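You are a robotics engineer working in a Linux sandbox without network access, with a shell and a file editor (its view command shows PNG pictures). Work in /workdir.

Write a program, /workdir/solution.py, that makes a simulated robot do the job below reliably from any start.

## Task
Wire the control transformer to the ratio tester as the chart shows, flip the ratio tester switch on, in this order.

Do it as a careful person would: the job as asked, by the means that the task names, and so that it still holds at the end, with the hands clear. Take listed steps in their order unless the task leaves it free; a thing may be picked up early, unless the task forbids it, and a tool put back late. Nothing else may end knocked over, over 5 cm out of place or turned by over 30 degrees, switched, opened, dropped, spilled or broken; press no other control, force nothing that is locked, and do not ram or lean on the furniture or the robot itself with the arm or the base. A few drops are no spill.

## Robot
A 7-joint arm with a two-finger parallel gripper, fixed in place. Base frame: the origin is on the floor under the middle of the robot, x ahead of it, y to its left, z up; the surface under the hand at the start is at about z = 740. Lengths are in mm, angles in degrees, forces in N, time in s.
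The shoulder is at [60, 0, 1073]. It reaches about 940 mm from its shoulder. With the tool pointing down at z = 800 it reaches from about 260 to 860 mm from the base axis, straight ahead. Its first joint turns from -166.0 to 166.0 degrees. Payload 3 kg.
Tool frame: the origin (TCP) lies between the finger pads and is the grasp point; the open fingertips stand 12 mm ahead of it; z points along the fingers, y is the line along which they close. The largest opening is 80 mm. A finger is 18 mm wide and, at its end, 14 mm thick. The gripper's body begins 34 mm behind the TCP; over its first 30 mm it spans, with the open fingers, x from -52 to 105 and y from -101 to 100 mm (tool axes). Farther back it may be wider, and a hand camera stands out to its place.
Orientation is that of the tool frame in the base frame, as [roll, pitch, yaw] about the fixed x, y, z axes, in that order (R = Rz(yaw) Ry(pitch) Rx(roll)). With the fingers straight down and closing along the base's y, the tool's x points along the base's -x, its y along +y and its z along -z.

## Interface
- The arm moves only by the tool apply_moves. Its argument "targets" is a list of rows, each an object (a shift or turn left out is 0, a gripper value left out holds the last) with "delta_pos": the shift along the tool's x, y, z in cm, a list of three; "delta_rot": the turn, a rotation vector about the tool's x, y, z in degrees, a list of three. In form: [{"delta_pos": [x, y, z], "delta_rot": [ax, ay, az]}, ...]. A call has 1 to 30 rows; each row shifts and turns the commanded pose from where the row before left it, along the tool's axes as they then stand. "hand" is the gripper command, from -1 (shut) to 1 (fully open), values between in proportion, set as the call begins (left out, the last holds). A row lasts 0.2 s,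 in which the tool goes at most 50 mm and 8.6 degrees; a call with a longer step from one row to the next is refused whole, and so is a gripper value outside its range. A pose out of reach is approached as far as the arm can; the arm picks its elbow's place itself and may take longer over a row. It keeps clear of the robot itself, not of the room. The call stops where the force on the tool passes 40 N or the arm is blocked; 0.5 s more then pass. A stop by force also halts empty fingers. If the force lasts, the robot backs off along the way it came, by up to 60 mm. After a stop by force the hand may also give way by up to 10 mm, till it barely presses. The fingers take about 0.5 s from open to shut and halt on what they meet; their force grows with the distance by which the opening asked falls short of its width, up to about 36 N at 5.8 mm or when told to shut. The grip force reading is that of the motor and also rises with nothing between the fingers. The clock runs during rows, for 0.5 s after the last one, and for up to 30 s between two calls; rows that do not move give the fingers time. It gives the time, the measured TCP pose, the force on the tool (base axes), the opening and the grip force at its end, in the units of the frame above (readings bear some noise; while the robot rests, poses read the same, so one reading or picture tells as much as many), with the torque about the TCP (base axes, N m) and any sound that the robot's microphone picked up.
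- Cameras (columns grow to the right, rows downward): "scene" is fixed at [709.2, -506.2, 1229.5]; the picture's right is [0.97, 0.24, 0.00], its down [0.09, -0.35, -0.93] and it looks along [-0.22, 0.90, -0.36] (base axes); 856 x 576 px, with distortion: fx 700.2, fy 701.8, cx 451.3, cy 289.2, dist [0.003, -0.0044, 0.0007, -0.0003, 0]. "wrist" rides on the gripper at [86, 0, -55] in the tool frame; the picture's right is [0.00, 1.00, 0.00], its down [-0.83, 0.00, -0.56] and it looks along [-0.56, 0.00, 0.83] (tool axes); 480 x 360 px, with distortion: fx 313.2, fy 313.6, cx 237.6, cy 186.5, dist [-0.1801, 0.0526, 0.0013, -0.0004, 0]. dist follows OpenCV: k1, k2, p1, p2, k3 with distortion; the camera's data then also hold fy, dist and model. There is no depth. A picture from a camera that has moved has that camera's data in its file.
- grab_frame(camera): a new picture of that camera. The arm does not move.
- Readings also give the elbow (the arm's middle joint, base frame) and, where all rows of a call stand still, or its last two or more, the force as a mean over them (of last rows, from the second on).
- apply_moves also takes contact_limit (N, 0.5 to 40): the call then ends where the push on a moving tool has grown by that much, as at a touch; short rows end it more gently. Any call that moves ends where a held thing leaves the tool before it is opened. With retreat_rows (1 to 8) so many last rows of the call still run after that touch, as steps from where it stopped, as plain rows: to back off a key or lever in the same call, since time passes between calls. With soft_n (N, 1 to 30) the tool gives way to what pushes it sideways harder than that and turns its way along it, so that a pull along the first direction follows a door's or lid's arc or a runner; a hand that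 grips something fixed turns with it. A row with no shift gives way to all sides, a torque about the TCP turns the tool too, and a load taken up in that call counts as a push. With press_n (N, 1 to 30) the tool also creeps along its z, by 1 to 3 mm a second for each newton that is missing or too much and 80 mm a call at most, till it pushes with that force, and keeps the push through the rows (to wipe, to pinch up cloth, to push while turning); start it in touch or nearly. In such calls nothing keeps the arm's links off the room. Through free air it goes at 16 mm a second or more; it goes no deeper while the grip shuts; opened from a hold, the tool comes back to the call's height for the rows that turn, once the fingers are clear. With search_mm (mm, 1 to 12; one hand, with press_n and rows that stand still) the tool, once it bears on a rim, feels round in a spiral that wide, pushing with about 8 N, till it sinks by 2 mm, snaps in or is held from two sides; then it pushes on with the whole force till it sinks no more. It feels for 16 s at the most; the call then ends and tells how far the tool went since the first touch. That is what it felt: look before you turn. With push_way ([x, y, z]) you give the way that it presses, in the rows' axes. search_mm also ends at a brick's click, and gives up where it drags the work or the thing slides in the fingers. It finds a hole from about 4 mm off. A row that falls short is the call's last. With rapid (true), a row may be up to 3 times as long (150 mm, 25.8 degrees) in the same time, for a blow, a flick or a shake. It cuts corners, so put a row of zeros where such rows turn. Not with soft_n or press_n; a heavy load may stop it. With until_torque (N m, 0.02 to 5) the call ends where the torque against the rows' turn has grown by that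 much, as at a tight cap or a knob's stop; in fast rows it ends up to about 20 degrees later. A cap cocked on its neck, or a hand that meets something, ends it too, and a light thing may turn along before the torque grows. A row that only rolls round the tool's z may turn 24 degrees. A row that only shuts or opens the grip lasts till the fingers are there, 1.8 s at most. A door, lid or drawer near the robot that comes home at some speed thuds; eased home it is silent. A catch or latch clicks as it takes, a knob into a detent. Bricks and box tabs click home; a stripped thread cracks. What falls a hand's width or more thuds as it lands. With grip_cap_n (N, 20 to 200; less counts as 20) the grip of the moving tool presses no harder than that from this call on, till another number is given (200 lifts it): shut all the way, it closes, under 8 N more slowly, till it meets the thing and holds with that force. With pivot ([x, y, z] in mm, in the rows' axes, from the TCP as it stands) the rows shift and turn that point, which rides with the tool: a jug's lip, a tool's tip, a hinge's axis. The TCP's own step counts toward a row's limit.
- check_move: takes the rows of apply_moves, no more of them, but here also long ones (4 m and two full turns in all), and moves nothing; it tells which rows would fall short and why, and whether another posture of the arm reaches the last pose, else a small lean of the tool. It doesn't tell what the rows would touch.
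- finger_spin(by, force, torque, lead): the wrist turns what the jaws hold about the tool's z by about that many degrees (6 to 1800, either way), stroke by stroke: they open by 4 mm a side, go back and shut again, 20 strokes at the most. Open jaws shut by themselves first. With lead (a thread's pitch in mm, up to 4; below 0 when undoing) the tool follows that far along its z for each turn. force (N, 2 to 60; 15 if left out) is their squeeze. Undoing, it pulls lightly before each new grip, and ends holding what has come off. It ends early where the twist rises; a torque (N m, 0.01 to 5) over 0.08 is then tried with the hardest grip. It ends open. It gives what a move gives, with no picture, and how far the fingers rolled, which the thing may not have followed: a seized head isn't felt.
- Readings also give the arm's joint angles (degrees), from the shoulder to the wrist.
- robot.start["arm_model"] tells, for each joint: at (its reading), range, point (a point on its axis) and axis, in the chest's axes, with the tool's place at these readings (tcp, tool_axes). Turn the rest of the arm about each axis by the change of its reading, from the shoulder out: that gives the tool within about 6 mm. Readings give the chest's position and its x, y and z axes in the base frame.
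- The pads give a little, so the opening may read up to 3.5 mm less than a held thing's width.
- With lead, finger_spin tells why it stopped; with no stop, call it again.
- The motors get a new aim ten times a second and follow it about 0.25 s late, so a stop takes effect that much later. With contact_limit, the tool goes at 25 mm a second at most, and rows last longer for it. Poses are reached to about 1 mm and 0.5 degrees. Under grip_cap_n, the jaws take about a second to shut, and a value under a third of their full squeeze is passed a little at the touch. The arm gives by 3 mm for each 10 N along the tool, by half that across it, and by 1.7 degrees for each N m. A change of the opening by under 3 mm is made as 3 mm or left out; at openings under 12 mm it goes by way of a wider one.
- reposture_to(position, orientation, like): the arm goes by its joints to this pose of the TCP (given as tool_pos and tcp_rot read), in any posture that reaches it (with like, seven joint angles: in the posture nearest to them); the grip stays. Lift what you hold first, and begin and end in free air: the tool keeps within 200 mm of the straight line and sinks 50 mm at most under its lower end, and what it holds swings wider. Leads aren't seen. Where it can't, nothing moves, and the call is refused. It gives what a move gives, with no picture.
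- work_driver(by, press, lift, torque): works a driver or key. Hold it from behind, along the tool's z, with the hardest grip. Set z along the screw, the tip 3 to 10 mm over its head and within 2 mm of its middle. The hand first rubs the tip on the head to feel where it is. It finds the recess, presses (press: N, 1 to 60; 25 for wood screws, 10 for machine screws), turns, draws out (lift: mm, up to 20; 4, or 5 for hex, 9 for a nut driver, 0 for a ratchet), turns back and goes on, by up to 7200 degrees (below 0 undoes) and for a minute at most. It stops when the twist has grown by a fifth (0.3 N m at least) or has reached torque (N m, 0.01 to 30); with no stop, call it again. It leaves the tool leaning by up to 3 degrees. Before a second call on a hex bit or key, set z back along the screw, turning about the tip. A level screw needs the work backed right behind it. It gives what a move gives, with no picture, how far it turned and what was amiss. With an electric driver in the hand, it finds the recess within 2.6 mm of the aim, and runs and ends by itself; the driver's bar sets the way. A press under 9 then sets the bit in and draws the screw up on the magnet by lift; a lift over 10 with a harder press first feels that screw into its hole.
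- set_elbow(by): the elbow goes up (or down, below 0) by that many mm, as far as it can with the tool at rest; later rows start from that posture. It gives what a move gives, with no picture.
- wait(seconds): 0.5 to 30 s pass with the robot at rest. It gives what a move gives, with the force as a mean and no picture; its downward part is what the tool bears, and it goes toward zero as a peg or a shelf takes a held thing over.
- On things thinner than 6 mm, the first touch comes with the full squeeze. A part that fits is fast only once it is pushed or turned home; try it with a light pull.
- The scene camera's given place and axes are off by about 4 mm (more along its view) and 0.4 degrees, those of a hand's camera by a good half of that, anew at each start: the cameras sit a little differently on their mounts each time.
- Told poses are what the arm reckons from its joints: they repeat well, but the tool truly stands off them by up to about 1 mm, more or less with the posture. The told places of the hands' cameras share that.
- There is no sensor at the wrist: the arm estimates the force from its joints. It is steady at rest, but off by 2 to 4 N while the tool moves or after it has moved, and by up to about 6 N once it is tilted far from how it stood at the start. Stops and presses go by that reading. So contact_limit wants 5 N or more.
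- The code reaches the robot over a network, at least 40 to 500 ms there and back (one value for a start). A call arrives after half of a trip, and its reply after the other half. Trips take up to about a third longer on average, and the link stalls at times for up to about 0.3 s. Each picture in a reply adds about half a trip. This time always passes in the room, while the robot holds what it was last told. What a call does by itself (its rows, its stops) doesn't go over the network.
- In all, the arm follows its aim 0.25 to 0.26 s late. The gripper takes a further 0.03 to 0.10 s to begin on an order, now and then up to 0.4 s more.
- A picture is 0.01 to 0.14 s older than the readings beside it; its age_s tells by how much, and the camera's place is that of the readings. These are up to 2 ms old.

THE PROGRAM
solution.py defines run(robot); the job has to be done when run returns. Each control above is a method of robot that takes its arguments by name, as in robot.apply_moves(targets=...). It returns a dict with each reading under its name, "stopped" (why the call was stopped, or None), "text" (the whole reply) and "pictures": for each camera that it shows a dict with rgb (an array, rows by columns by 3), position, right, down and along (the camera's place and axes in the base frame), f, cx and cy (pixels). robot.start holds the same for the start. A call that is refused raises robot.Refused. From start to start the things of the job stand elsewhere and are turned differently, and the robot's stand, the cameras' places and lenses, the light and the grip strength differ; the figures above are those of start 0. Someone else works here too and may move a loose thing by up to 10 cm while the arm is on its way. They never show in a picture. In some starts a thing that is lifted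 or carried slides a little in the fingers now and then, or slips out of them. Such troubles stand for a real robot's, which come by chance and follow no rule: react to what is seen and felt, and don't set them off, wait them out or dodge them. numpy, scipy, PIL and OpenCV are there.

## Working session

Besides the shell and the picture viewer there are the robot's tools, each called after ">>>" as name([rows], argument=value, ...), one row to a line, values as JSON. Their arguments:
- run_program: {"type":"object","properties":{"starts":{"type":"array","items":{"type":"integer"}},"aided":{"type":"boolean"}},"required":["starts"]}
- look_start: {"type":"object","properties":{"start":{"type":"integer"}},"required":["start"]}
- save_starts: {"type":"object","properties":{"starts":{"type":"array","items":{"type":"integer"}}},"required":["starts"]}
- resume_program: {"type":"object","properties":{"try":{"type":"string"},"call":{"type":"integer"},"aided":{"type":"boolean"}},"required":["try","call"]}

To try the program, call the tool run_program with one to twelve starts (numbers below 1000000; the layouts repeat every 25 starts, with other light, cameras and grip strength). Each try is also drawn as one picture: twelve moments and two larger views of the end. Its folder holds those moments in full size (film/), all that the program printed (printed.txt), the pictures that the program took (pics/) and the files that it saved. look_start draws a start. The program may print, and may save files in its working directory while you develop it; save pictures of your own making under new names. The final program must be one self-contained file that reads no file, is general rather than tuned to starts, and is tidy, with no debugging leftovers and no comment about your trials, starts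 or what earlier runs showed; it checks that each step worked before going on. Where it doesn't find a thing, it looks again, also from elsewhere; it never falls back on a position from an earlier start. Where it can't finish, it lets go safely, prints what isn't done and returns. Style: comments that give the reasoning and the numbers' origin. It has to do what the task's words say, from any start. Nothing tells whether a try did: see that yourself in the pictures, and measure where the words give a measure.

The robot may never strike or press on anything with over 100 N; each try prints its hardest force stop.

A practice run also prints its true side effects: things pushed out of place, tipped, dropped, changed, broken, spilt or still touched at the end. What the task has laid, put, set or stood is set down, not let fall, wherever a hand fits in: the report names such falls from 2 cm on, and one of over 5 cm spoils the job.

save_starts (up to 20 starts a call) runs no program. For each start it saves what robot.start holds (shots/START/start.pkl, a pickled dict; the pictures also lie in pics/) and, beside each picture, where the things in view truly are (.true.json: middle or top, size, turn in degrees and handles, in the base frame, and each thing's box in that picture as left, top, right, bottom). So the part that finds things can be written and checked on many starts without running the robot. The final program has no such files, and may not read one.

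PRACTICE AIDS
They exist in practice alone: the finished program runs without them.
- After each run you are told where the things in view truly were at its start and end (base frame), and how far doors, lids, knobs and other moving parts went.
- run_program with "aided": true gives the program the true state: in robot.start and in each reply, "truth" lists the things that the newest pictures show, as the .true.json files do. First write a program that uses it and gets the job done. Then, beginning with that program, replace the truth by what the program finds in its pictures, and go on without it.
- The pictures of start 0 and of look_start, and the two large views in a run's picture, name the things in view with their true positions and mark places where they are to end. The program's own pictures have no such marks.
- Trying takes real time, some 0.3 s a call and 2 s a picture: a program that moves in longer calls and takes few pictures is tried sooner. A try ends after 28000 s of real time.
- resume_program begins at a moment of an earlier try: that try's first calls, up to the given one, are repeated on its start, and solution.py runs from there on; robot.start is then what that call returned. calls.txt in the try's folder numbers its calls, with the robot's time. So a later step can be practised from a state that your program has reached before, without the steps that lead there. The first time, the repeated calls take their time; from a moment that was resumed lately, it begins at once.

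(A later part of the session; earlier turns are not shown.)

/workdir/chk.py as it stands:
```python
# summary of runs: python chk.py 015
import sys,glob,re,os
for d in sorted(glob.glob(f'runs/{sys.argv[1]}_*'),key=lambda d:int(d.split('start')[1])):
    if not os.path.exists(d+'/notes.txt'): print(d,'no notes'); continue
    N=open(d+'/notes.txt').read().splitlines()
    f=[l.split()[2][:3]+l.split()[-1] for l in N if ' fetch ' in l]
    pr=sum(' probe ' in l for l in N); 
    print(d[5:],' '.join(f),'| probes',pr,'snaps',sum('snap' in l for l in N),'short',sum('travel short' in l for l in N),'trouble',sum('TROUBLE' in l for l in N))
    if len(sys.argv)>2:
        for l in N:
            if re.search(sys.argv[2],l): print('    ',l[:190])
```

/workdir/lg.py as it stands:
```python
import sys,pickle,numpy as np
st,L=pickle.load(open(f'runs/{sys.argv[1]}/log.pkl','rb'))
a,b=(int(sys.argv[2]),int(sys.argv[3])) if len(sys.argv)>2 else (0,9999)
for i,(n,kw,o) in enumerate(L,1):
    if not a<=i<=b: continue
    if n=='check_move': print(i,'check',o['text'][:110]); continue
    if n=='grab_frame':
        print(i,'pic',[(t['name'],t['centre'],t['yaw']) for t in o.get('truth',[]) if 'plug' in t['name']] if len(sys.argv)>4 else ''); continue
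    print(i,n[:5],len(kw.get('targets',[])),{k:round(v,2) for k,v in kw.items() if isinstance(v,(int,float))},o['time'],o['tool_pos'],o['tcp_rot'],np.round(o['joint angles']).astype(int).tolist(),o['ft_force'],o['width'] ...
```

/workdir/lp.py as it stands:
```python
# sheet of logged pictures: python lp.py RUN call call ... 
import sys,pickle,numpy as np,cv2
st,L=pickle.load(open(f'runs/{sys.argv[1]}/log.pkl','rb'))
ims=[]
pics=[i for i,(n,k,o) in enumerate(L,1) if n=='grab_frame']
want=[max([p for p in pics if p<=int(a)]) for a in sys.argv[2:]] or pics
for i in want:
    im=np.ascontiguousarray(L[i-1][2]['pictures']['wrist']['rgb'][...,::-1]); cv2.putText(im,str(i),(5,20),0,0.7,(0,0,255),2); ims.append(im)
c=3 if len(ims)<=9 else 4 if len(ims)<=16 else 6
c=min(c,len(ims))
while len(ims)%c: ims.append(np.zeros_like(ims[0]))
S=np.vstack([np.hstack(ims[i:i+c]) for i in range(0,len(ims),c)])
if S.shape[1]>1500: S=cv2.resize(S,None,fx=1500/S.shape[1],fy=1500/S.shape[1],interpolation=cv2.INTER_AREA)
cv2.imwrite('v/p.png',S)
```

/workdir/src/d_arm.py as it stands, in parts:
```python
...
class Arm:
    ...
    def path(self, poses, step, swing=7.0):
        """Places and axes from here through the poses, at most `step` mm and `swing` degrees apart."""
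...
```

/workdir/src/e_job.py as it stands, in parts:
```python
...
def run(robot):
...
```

>>> run_program(starts=[0,1,2,3,4,6,7,8], aided=true)

```text
start 0: the program ran to its end; ended at 544 s after 290 calls; force stops 0; side effects: none; picture: runs/015_start0/film.png
truly, at the start (base frame, mm): red test lead middle [673.0, 88.0, 742.0]; red plug middle [695.0, 225.0, 746.0], turned -19.0 degrees; red plug middle [742.0, 208.0, 746.0], turned -19.0 degrees; black test lead middle [77.0, 614.0, 742.0]; black plug middle [183.0, 702.0, 746.0], turned -61.0 degrees; black plug middle [208.0, 658.0, 746.0], turned -61.0 degrees; yellow test lead middle [780.0, 214.0, 742.0]; yellow plug middle [860.0, 325.0, 746.0], turned -81.0 degrees; yellow plug middle [868.0, 275.0, 746.0], turned -81.0 degrees; blue test lead middle [244.0, 631.0, 742.0]; blue plug middle [310.0, 755.0, 746.0], turned -44.0 degrees; blue plug middle [346.0, 720.0, 746.0], turned -44.0 degrees; ratio tester switch middle [502.0, 531.0, 862.0], turned to -25.0 degrees (shut -25.0, open 25.0)
truly, at the end (base frame, mm): red test lead middle [369.0, 408.0, 762.0]; red plug middle [497.0, 357.0, 790.0], turned -39.0 degrees; red plug middle [383.0, 573.0, 790.0], turned -45.0 degrees; black test lead middle [392.0, 381.0, 768.0]; black plug middle [523.0, 335.0, 790.0], turned -39.0 degrees; black plug middle [412.0, 546.0, 790.0], turned -45.0 degrees; yellow test lead middle [458.0, 336.0, 786.0]; yellow plug middle [612.0, 263.0, 790.0], turned -39.0 degrees; yellow plug middle [440.0, 518.0, 790.0], turned -45.0 degrees; blue test lead middle [447.0, 333.0, 771.0]; blue plug middle [467.0, 488.0, 790.0], turned -45.0 degrees; blue plug middle [559.0, 306.0, 790.0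], turned 141.0 degrees; ratio tester switch middle [516.0, 544.0, 862.0], turned to 25.0 degrees (shut -25.0, open 25.0); control transformer middle [610.0, 379.0, 802.0], turned -39.0 degrees
truly, parts that move: ratio tester switch turns from -25 (shut) to 25 (open) degrees: -25 at the start, -25 to 25 on the way, 25 at the end
[290|543s] end

start 1: the program ran to its end; ended at 765 s after 727 calls; force stops 0; side effects: none; picture: runs/015_start1/film.png
truly, at the start (base frame, mm): red test lead middle [534.0, -48.0, 742.0]; red plug middle [567.0, 86.0, 746.0], turned -24.0 degrees; red plug middle [613.0, 65.0, 746.0], turned -24.0 degrees; black test lead middle [69.0, 530.0, 742.0]; black plug middle [72.0, 668.0, 746.0], turned -12.0 degrees; black plug middle [121.0, 658.0, 746.0], turned -12.0 degrees; yellow test lead middle [673.0, 40.0, 742.0]; yellow plug middle [732.0, 164.0, 746.0], turned -36.0 degrees; yellow plug middle [773.0, 135.0, 746.0], turned -36.0 degrees; blue test lead middle [181.0, 437.0, 742.0]; blue plug middle [217.0, 570.0, 746.0], turned -26.0 degrees; blue plug middle [262.0, 548.0, 746.0], turned -26.0 degrees; ratio tester switch middle [432.0, 460.0, 862.0], turned to -25.0 degrees (shut -25.0, open 25.0); control transformer middle [539.0, 271.0, 802.0], turned -64.0 degrees
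truly, at the end (base frame, mm): red test lead middle [287.0, 346.0, 764.0]; red plug middle [426.0, 298.0, 790.0], turned -64.0 degrees; red plug middle [313.0, 503.0, 790.0], turned -45.0 degrees; black test lead middle [302.0, 321.0, 769.0]; black plug middle [442.0, 268.0, 790.0], turned -64.0 degrees; black plug middle [341.0, 475.0, 790.0], turned -45.0 degrees; yellow test lead middle [358.0, 264.0, 770.0]; yellow plug middle [369.0, 446.0, 790.0], turned -45.0 degrees; blue test lead middle [335.0, 274.0, 764.0]; blue plug middle [462.0, 227.0, 790.0], turned -64.0 degrees; blue plug middle [397.0, 418.0, 790.0], turned -45.0 degrees; ratio tester switch middle [445.0, 473.0, 862.0], turned to 25.0 degrees (shut -25.0, open 25.0); control transformer middle [539.0, 271.0, 802.0], turned -64.0 degrees
truly, parts that move: ratio tester switch turns from -25 (shut) to 25 (open) degrees: -25 at the start, -25 to 25 on the way, 25 at the end
[451|415s] TROUBLE the hand was stopped (short of its aim) move<descend<pull_out<fetch [706.1, 131.3, 768.0] [-164.8, -55.1, 164.8, 81.5, -132.6, -24.9, -56.4] [-0.3, 0.5
[454|419s] TROUBLE the hand was stopped (short of its aim) move<let_go<put_away<work [705.0, 125.4, 890.3] [-163.4, -42.9, 163.2, 83.1, -142.8, -33.1, -46.6] [-1.2, -0.4,
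[727|764s] end

start 2: the program ran to its end; ended at 567 s after 907 calls; force stops 0; side effects: none; picture: runs/015_start2/film.png
truly, at the start (base frame, mm): red test lead middle [556.0, 115.0, 742.0]; red plug middle [608.0, 243.0, 746.0], turned -33.0 degrees; red plug middle [650.0, 216.0, 746.0], turned -33.0 degrees; black test lead middle [175.0, 669.0, 742.0]; black plug middle [243.0, 738.0, 746.0], turned -9.0 degrees; black plug middle [292.0, 730.0, 746.0], turned -9.0 degrees; yellow test lead middle [579.0, -86.0, 742.0]; yellow plug middle [588.0, 52.0, 746.0], turned -14.0 degrees; yellow plug middle [637.0, 39.0, 746.0], turned -14.0 degrees; blue test lead middle [121.0, 520.0, 742.0]; blue plug middle [174.0, 647.0, 746.0], turned -33.0 degrees; blue plug middle [216.0, 620.0, 746.0], turned -33.0 degrees; ratio tester switch middle [396.0, 495.0, 862.0], turned to -25.0 degrees (shut -25.0, open 25.0); control transformer middle [547.0, 384.0, 802.0], turned -43.0 degrees
truly, at the end (base frame, mm): red test lead middle [287.0, 388.0, 764.0]; red plug middle [433.0, 368.0, 790.0], turned -43.0 degrees; red plug middle [277.0, 538.0, 790.0], turned -45.0 degrees; black test lead middle [310.0, 364.0, 771.0]; black plug middle [305.0, 510.0, 790.0], turned -44.0 degrees; black plug middle [458.0, 345.0, 790.0], turned -42.0 degrees; yellow test lead middle [375.0, 312.0, 775.0]; yellow plug middle [333.0, 482.0, 790.0], turned -45.0 degrees; blue test lead middle [349.0, 307.0, 769.0]; blue plug middle [361.0, 453.0, 790.0], turned -45.0 degrees; blue plug middle [492.0, 315.0, 790.0], turned 130.0 degrees; ratio tester switch middle [410.0, 509.0, 862.0], turned to 25.0 degrees (shut -25.0, open 25.0); control transformer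 middle [547.0, 384.0, 802.0], turned -43.0 degrees
truly, parts that move: ratio tester switch turns from -25 (shut) to 25 (open) degrees: -25 at the start, -25 to 25 on the way, 25 at the end
[813|377s] TROUBLE the black lead can't be reached pull_out<fetch<connect<work [213.8, 497.2, 889.4] [163.4, -71.6, -96.4, 142.0, -112.6, 57.1, -111.0] [0.4, -0.6, -1.2]
[907|567s] end

start 3: the program ran to its end; ended at 547 s after 500 calls; force stops 0; side effects: none; picture: runs/015_start3/film.png
truly, at the start (base frame, mm): red test lead middle [383.0, -224.0, 742.0]; red plug middle [517.0, -190.0, 746.0], turned -86.0 degrees; red plug middle [520.0, -240.0, 746.0], turned -86.0 degrees; black test lead middle [558.0, 402.0, 744.0]; black plug middle [677.0, 467.0, 746.0], turned -74.0 degrees; black plug middle [697.0, 420.0, 746.0], turned -73.0 degrees; yellow test lead middle [502.0, -294.0, 742.0]; yellow plug middle [643.0, -310.0, 746.0], turned -118.0 degrees; yellow plug middle [619.0, -354.0, 746.0], turned -118.0 degrees; blue test lead middle [452.0, 372.0, 742.0]; blue plug middle [586.0, 404.0, 746.0], turned -87.0 degrees; blue plug middle [589.0, 354.0, 746.0], turned -85.0 degrees; ratio tester switch middle [630.0, 170.0, 862.0], turned to -25.0 degrees (shut -25.0, open 25.0)
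truly, at the end (base frame, mm): red test lead middle [480.0, 159.0, 767.0]; red plug middle [574.0, 34.0, 790.0], turned -98.0 degrees; red plug middle [576.0, 285.0, 790.0], turned -90.0 degrees; black test lead middle [470.0, 149.0, 768.0]; black plug middle [577.0, 245.0, 790.0], turned -90.0 degrees; black plug middle [569.0, 0.0, 790.0], turned 83.0 degrees; yellow test lead middle [502.0, -294.0, 742.0]; blue test lead middle [456.0, 193.0, 752.0]; blue plug middle [577.0, 165.0, 790.0], turned -90.0 degrees; blue plug middle [548.0, 302.0, 746.0], turned -39.0 degrees; control transformer middle [652.0, -51.0, 802.0], turned -97.0 degrees
truly, parts that move: ratio tester switch turns from -25 (shut) to 25 (open) degrees: -25 at the start, -25 to -25 on the way, -25 at the end
[99|127s] TROUBLE the blue lead can't be reached pull_out<fetch<connect<work [550.6, 329.2, 889.3] [-10.5, 26.1, 37.6, 127.1, -85.0, 11.0, -106.9] [1.5, 0.4, 1.4]
[464|476s] TROUBLE the blue lead can't be reached pull_out<fetch<connect<work [505.9, 281.1, 889.7] [-131.0, -13.0, 164.7, 149.3, 2.4, -11.9, -174.3] [0.1, 0.7, 1.0]
[473|494s] TROUBLE the blue lead can't be reached pull_out<fetch<connect<work [506.2, 281.6, 890.0] [-127.4, -13.2, 159.9, 149.1, -3.5, -11.4, -169.4] [0.0, 0.8, 1.3]
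[482|511s] TROUBLE the blue lead can't be reached pull_out<fetch<connect<work [506.1, 281.3, 890.0] [-126.6, -13.3, 158.1, 149.0, -8.0, -11.4, -165.0] [-0.1, 0.9, -1.0]
[491|529s] TROUBLE the blue lead can't be reached pull_out<fetch<connect<work [506.3, 281.8, 890.4] [-126.3, -13.3, 156.7, 148.7, -13.2, -11.2, -160.8] [0.4, 0.0, 0.1]
[500|547s] TROUBLE the blue lead can't be reached pull_out<fetch<connect<work [506.4, 281.6, 889.1] [-124.9, -13.7, 155.5, 148.8, -12.6, -11.4, -160.9] [0.6, 1.0, 0.0]
Not done: [('yellow', 'X1'), ('yellow', '24 V'), ('blue', '0 V')]
[500|547s] end

start 4: the program ran to its end; ended at 179 s after 140 calls; force stops 0; side effects: none; picture: runs/015_start4/film.png
truly, at the start (base frame, mm): red test lead middle [547.0, -274.0, 742.0]; red plug middle [664.0, -241.0, 746.0], turned -62.0 degrees; red plug middle [688.0, -285.0, 746.0], turned -62.0 degrees; black test lead middle [554.0, 508.0, 742.0]; black plug middle [682.0, 557.0, 746.0], turned -79.0 degrees; black plug middle [692.0, 508.0, 746.0], turned -79.0 degrees; yellow test lead middle [342.0, -377.0, 742.0]; yellow plug middle [452.0, -294.0, 746.0], turned -64.0 degrees; yellow plug middle [474.0, -339.0, 746.0], turned -64.0 degrees; blue test lead middle [389.0, 279.0, 742.0]; blue plug middle [518.0, 329.0, 746.0], turned -79.0 degrees; blue plug middle [527.0, 280.0, 746.0], turned -79.0 degrees; ratio tester switch middle [631.0, 170.0, 862.0], turned to -25.0 degrees (shut -25.0, open 25.0); control transformer middle [611.0, -11.0, 802.0], turned -96.0 degrees
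truly, at the end (base frame, mm): red test lead middle [547.0, -274.0, 742.0]; red plug middle [664.0, -241.0, 746.0], turned -62.0 degrees; red plug middle [688.0, -285.0, 746.0], turned -62.0 degrees; black test lead middle [554.0, 508.0, 742.0]; yellow test lead middle [342.0, -377.0, 742.0]; yellow plug middle [452.0, -294.0, 746.0], turned -64.0 degrees; yellow plug middle [474.0, -339.0, 746.0], turned -64.0 degrees; blue test lead middle [448.0, 163.0, 753.0]; blue plug middle [577.0, 165.0, 790.0], turned -90.0 degrees; blue plug middle [526.0, 279.0, 746.0], turned -29.0 degrees; ratio tester switch middle [631.0, 170.0, 862.0], turned to -25.0 degrees (shut -25.0, open 25.0); control transformer middle [611.0, -11.0, 802.0], turned -96.0 degrees
truly, parts that move: ratio tester switch turns from -25 (shut) to 25 (open) degrees: -25 at the start, -25 to -25 on the way, -25 at the end
[55|73s] TROUBLE the blue lead can't be reached pull_out<fetch<connect<work [485.6, 260.2, 889.6] [74.5, 15.7, -52.9, 148.5, -55.2, -15.2, -122.4] [-0.1, -1.6, -1.0]
[72|94s] TROUBLE the blue lead can't be reached pull_out<fetch<connect<work [484.5, 259.4, 890.0] [75.2, 15.7, -53.6, 149.1, -54.1, -15.8, -123.4] [-0.6, 0.3, -1.1]
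[89|114s] TROUBLE the blue lead can't be reached pull_out<fetch<connect<work [486.3, 259.7, 890.6] [73.6, 14.9, -51.4, 149.5, -50.5, -14.7, -127.0] [1.4, -0.7, -0.8]
[106|135s] TROUBLE the blue lead can't be reached pull_out<fetch<connect<work [484.7, 259.5, 890.2] [73.9, 14.8, -51.7, 149.7, -50.7, -14.7, -126.9] [0.5, 1.2, -1.0]
[123|156s] TROUBLE the blue lead can't be reached pull_out<fetch<connect<work [484.6, 260.5, 890.3] [74.2, 14.7, -51.5, 150.1, -48.4, -14.8, -128.7] [-0.6, -0.2, -3.1]
[140|177s] TROUBLE the blue lead can't be reached pull_out<fetch<connect<work [484.9, 259.7, 889.8] [72.5, 14.4, -50.0, 150.1, -48.4, -14.7, -129.3] [0.9, 0.3, -0.8]
Not done: [('red', 'H1'), ('red', '230 V'), ('black', 'H2'), ('black', 'N'), ('yellow', 'X1'), ('yellow', '24 V'), ('blue', '0 V')]
[140|177s] end

start 6: the program ran to its end; ended at 561 s after 285 calls; force stops 0; side effects: none; picture: runs/015_start6/film.png
truly, at the start (base frame, mm): red test lead middle [714.0, 264.0, 742.0]; red plug middle [772.0, 373.0, 746.0], turned -17.0 degrees; red plug middle [820.0, 358.0, 746.0], turned -17.0 degrees; black test lead middle [-2.0, 721.0, 742.0]; black plug middle [111.0, 799.0, 746.0], turned -66.0 degrees; black plug middle [132.0, 753.0, 746.0], turned -66.0 degrees; yellow test lead middle [567.0, 102.0, 742.0]; yellow plug middle [672.0, 191.0, 746.0], turned -61.0 degrees; yellow plug middle [697.0, 147.0, 746.0], turned -61.0 degrees; blue test lead middle [70.0, 604.0, 742.0]; blue plug middle [201.0, 646.0, 746.0], turned -83.0 degrees; blue plug middle [208.0, 596.0, 746.0], turned -83.0 degrees; ratio tester switch middle [432.0, 601.0, 862.0], turned to -25.0 degrees (shut -25.0, open 25.0); control transformer middle [563.0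, 449.0, 802.0], turned -67.0 degrees
truly, at the end (base frame, mm): red test lead middle [307.0, 490.0, 766.0]; red plug middle [452.0, 482.0, 790.0], turned -67.0 degrees; red plug middle [312.0, 645.0, 790.0], turned -45.0 degrees; black test lead middle [316.0, 474.0, 762.0]; black plug middle [465.0, 451.0, 790.0], turned -67.0 degrees; black plug middle [340.0, 616.0, 790.0], turned -45.0 degrees; yellow test lead middle [366.0, 418.0, 768.0]; yellow plug middle [512.0, 347.0, 790.0], turned -67.0 degrees; yellow plug middle [369.0, 588.0, 790.0], turned -45.0 degrees; blue test lead middle [346.0, 426.0, 762.0]; blue plug middle [484.0, 409.0, 790.0], turned -67.0 degrees; blue plug middle [397.0, 560.0, 790.0], turned -45.0 degrees; ratio tester switch middle [445.0, 615.0, 862.0], turned to 25.0 degrees (shut -25.0, open 25.0); control transformer middle [563.0, 449.0, 802.0], turned -67.0 degrees
truly, parts that move: ratio tester switch turns from -25 (shut) to 25 (open) degrees: -25 at the start, -25 to 25 on the way, 25 at the end
[285|561s] end

start 7: the program ran to its end; ended at 423 s after 234 calls; force stops 0; side effects: none; picture: runs/015_start7/film.png
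truly, at the start (base frame, mm): red test lead middle [705.0, 57.0, 744.0]; red plug middle [708.0, 198.0, 747.0], turned -12.0 degrees; red plug middle [757.0, 183.0, 747.0], turned -11.0 degrees; black test lead middle [63.0, 582.0, 742.0]; black plug middle [114.0, 710.0, 746.0], turned -32.0 degrees; black plug middle [157.0, 683.0, 746.0], turned -32.0 degrees; yellow test lead middle [734.0, 97.0, 743.0]; yellow plug middle [838.0, 188.0, 746.0], turned -60.0 degrees; yellow plug middle [863.0, 145.0, 746.0], turned -57.0 degrees; blue test lead middle [221.0, 473.0, 742.0]; blue plug middle [303.0, 584.0, 746.0], turned -47.0 degrees; blue plug middle [337.0, 548.0, 746.0], turned -47.0 degrees; ratio tester switch middle [502.0, 531.0, 862.0], turned to -25.0 degrees (shut -25.0, open 25.0); control transformer middle [595.0, 365.0, 802.0], turned -74.0 degrees
truly, at the end (base frame, mm): red test lead middle [448.0, 313.0, 764.0]; red plug middle [489.0, 412.0, 790.0], turned -74.0 degrees; red plug middle [605.0, 251.0, 746.0], turned 77.0 degrees; black test lead middle [63.0, 582.0, 742.0]; black plug middle [114.0, 710.0, 746.0], turned -32.0 degrees; black plug middle [157.0, 683.0, 746.0], turned -32.0 degrees; yellow test lead middle [409.0, 352.0, 776.0]; yellow plug middle [440.0, 518.0, 790.0], turned -45.0 degrees; yellow plug middle [530.0, 270.0, 790.0], turned -75.0 degrees; blue test lead middle [390.0, 371.0, 763.0]; blue plug middle [468.0, 489.0, 790.0], turned -45.0 degrees; blue plug middle [511.0, 335.0, 790.0], turned -75.0 degrees; ratio tester switch middle [502.0, 531.0, 862.0], turned to -25.0 degrees (shut -25.0, open 25.0); control transformer middle [595.0, 365.0, 802.0], turned -74.0 degrees
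truly, parts that move: ratio tester switch turns from -25 (shut) to 25 (open) degrees: -25 at the start, -25 to -25 on the way, -25 at the end
[133|228s] TROUBLE the hand was stopped (short of its aim) move<descend<shift_plug<fetch [696.8, 221.7, 765.1] [-24.3, 67.3, 54.3, 91.0, -63.8, 57.2, 59.7] [-1.6, 0.7, 17
[206|356s] TROUBLE the red lead can't be reached pull_out<fetch<connect<work [562.0, 234.8, 890.3] [-54.0, 50.7, 75.0, 134.4, -103.9, 39.0, -105.9] [-0.7, 0.8, 1.4]
[213|372s] TROUBLE the red lead can't be reached pull_out<fetch<connect<work [562.4, 235.3, 889.9] [-54.2, 51.5, 75.2, 134.4, -104.5, 39.4, -106.2] [0.0, 1.9, 2.2]
[220|390s] TROUBLE the red lead can't be reached pull_out<fetch<connect<work [563.0, 234.2, 889.2] [-54.5, 52.4, 75.4, 134.3, -104.2, 39.9, -107.2] [-2.0, -1.5, 1.7]
[227|406s] TROUBLE the red lead can't be reached pull_out<fetch<connect<work [562.6, 234.8, 889.8] [-54.8, 53.2, 75.9, 134.4, -104.2, 40.6, -107.6] [-0.5, -0.4, 0.9]
[234|423s] TROUBLE the red lead can't be reached pull_out<fetch<connect<work [562.2, 236.0, 889.5] [-54.9, 53.9, 76.1, 134.4, -104.6, 41.1, -107.7] [-0.7, 2.6, 1.9]
Not done: [('red', 'H1'), ('black', 'H2'), ('black', 'N')]
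[234|423s] end

start 8: the program ran to its end; ended at 709 s after 408 calls; force stops 0; side effects: none; picture: runs/015_start8/film.png
truly, at the start (base frame, mm): red test lead middle [546.0, 152.0, 742.0]; red plug middle [574.0, 287.0, 746.0], turned -22.0 degrees; red plug middle [621.0, 268.0, 746.0], turned -22.0 degrees; black test lead middle [220.0, 699.0, 742.0]; black plug middle [269.0, 829.0, 746.0], turned -31.0 degrees; black plug middle [312.0, 803.0, 746.0], turned -31.0 degrees; yellow test lead middle [747.0, 164.0, 742.0]; yellow plug middle [818.0, 282.0, 746.0], turned -41.0 degrees; yellow plug middle [856.0, 249.0, 746.0], turned -41.0 degrees; blue test lead middle [337.0, 614.0, 742.0]; blue plug middle [362.0, 744.0, 746.0], turned -11.0 degrees; blue plug middle [411.0, 735.0, 746.0], turned -11.0 degrees; ratio tester switch middle [502.0, 531.0, 862.0], turned to -25.0 degrees (shut -25.0, open 25.0)
truly, at the end (base frame, mm): red test lead middle [430.0, 461.0, 770.0]; red plug middle [383.0, 574.0, 790.0], turned -45.0 degrees; red plug middle [582.0, 443.0, 790.0], turned -45.0 degrees; black test lead middle [445.0, 407.0, 771.0]; black plug middle [606.0, 419.0, 790.0], turned -46.0 degrees; black plug middle [411.0, 545.0, 790.0], turned -44.0 degrees; yellow test lead middle [506.0, 359.0, 772.0]; yellow plug middle [686.0, 338.0, 790.0], turned -46.0 degrees; yellow plug middle [439.0, 516.0, 790.0], turned -44.0 degrees; blue test lead middle [496.0, 365.0, 775.0]; blue plug middle [468.0, 489.0, 790.0], turned -45.0 degrees; blue plug middle [638.0, 387.0, 790.0], turned -46.0 degrees; ratio tester switch middle [516.0, 544.0, 862.0], turned to 25.0 degrees (shut -25.0, open 25.0); control transformer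 middle [697.0, 453.0, 802.0], turned -45.0 degrees
truly, parts that move: ratio tester switch turns from -25 (shut) to 25 (open) degrees: -25 at the start, -25 to 25 on the way, 25 at the end
[179|289s] TROUBLE a move was refused: it found no way there; nothing moved unwind<travel<plug_in<connect [602.8, 351.9, 899.3] [-140.0, -40.8, 162.3, 85.2, -145.2, -33.3
[342|603s] TROUBLE the hand was stopped (stopped in row 3: the force on the tool changed by as much as was asked; the commanded pose now lies on the row's line, as far al
[407|708s] end
```

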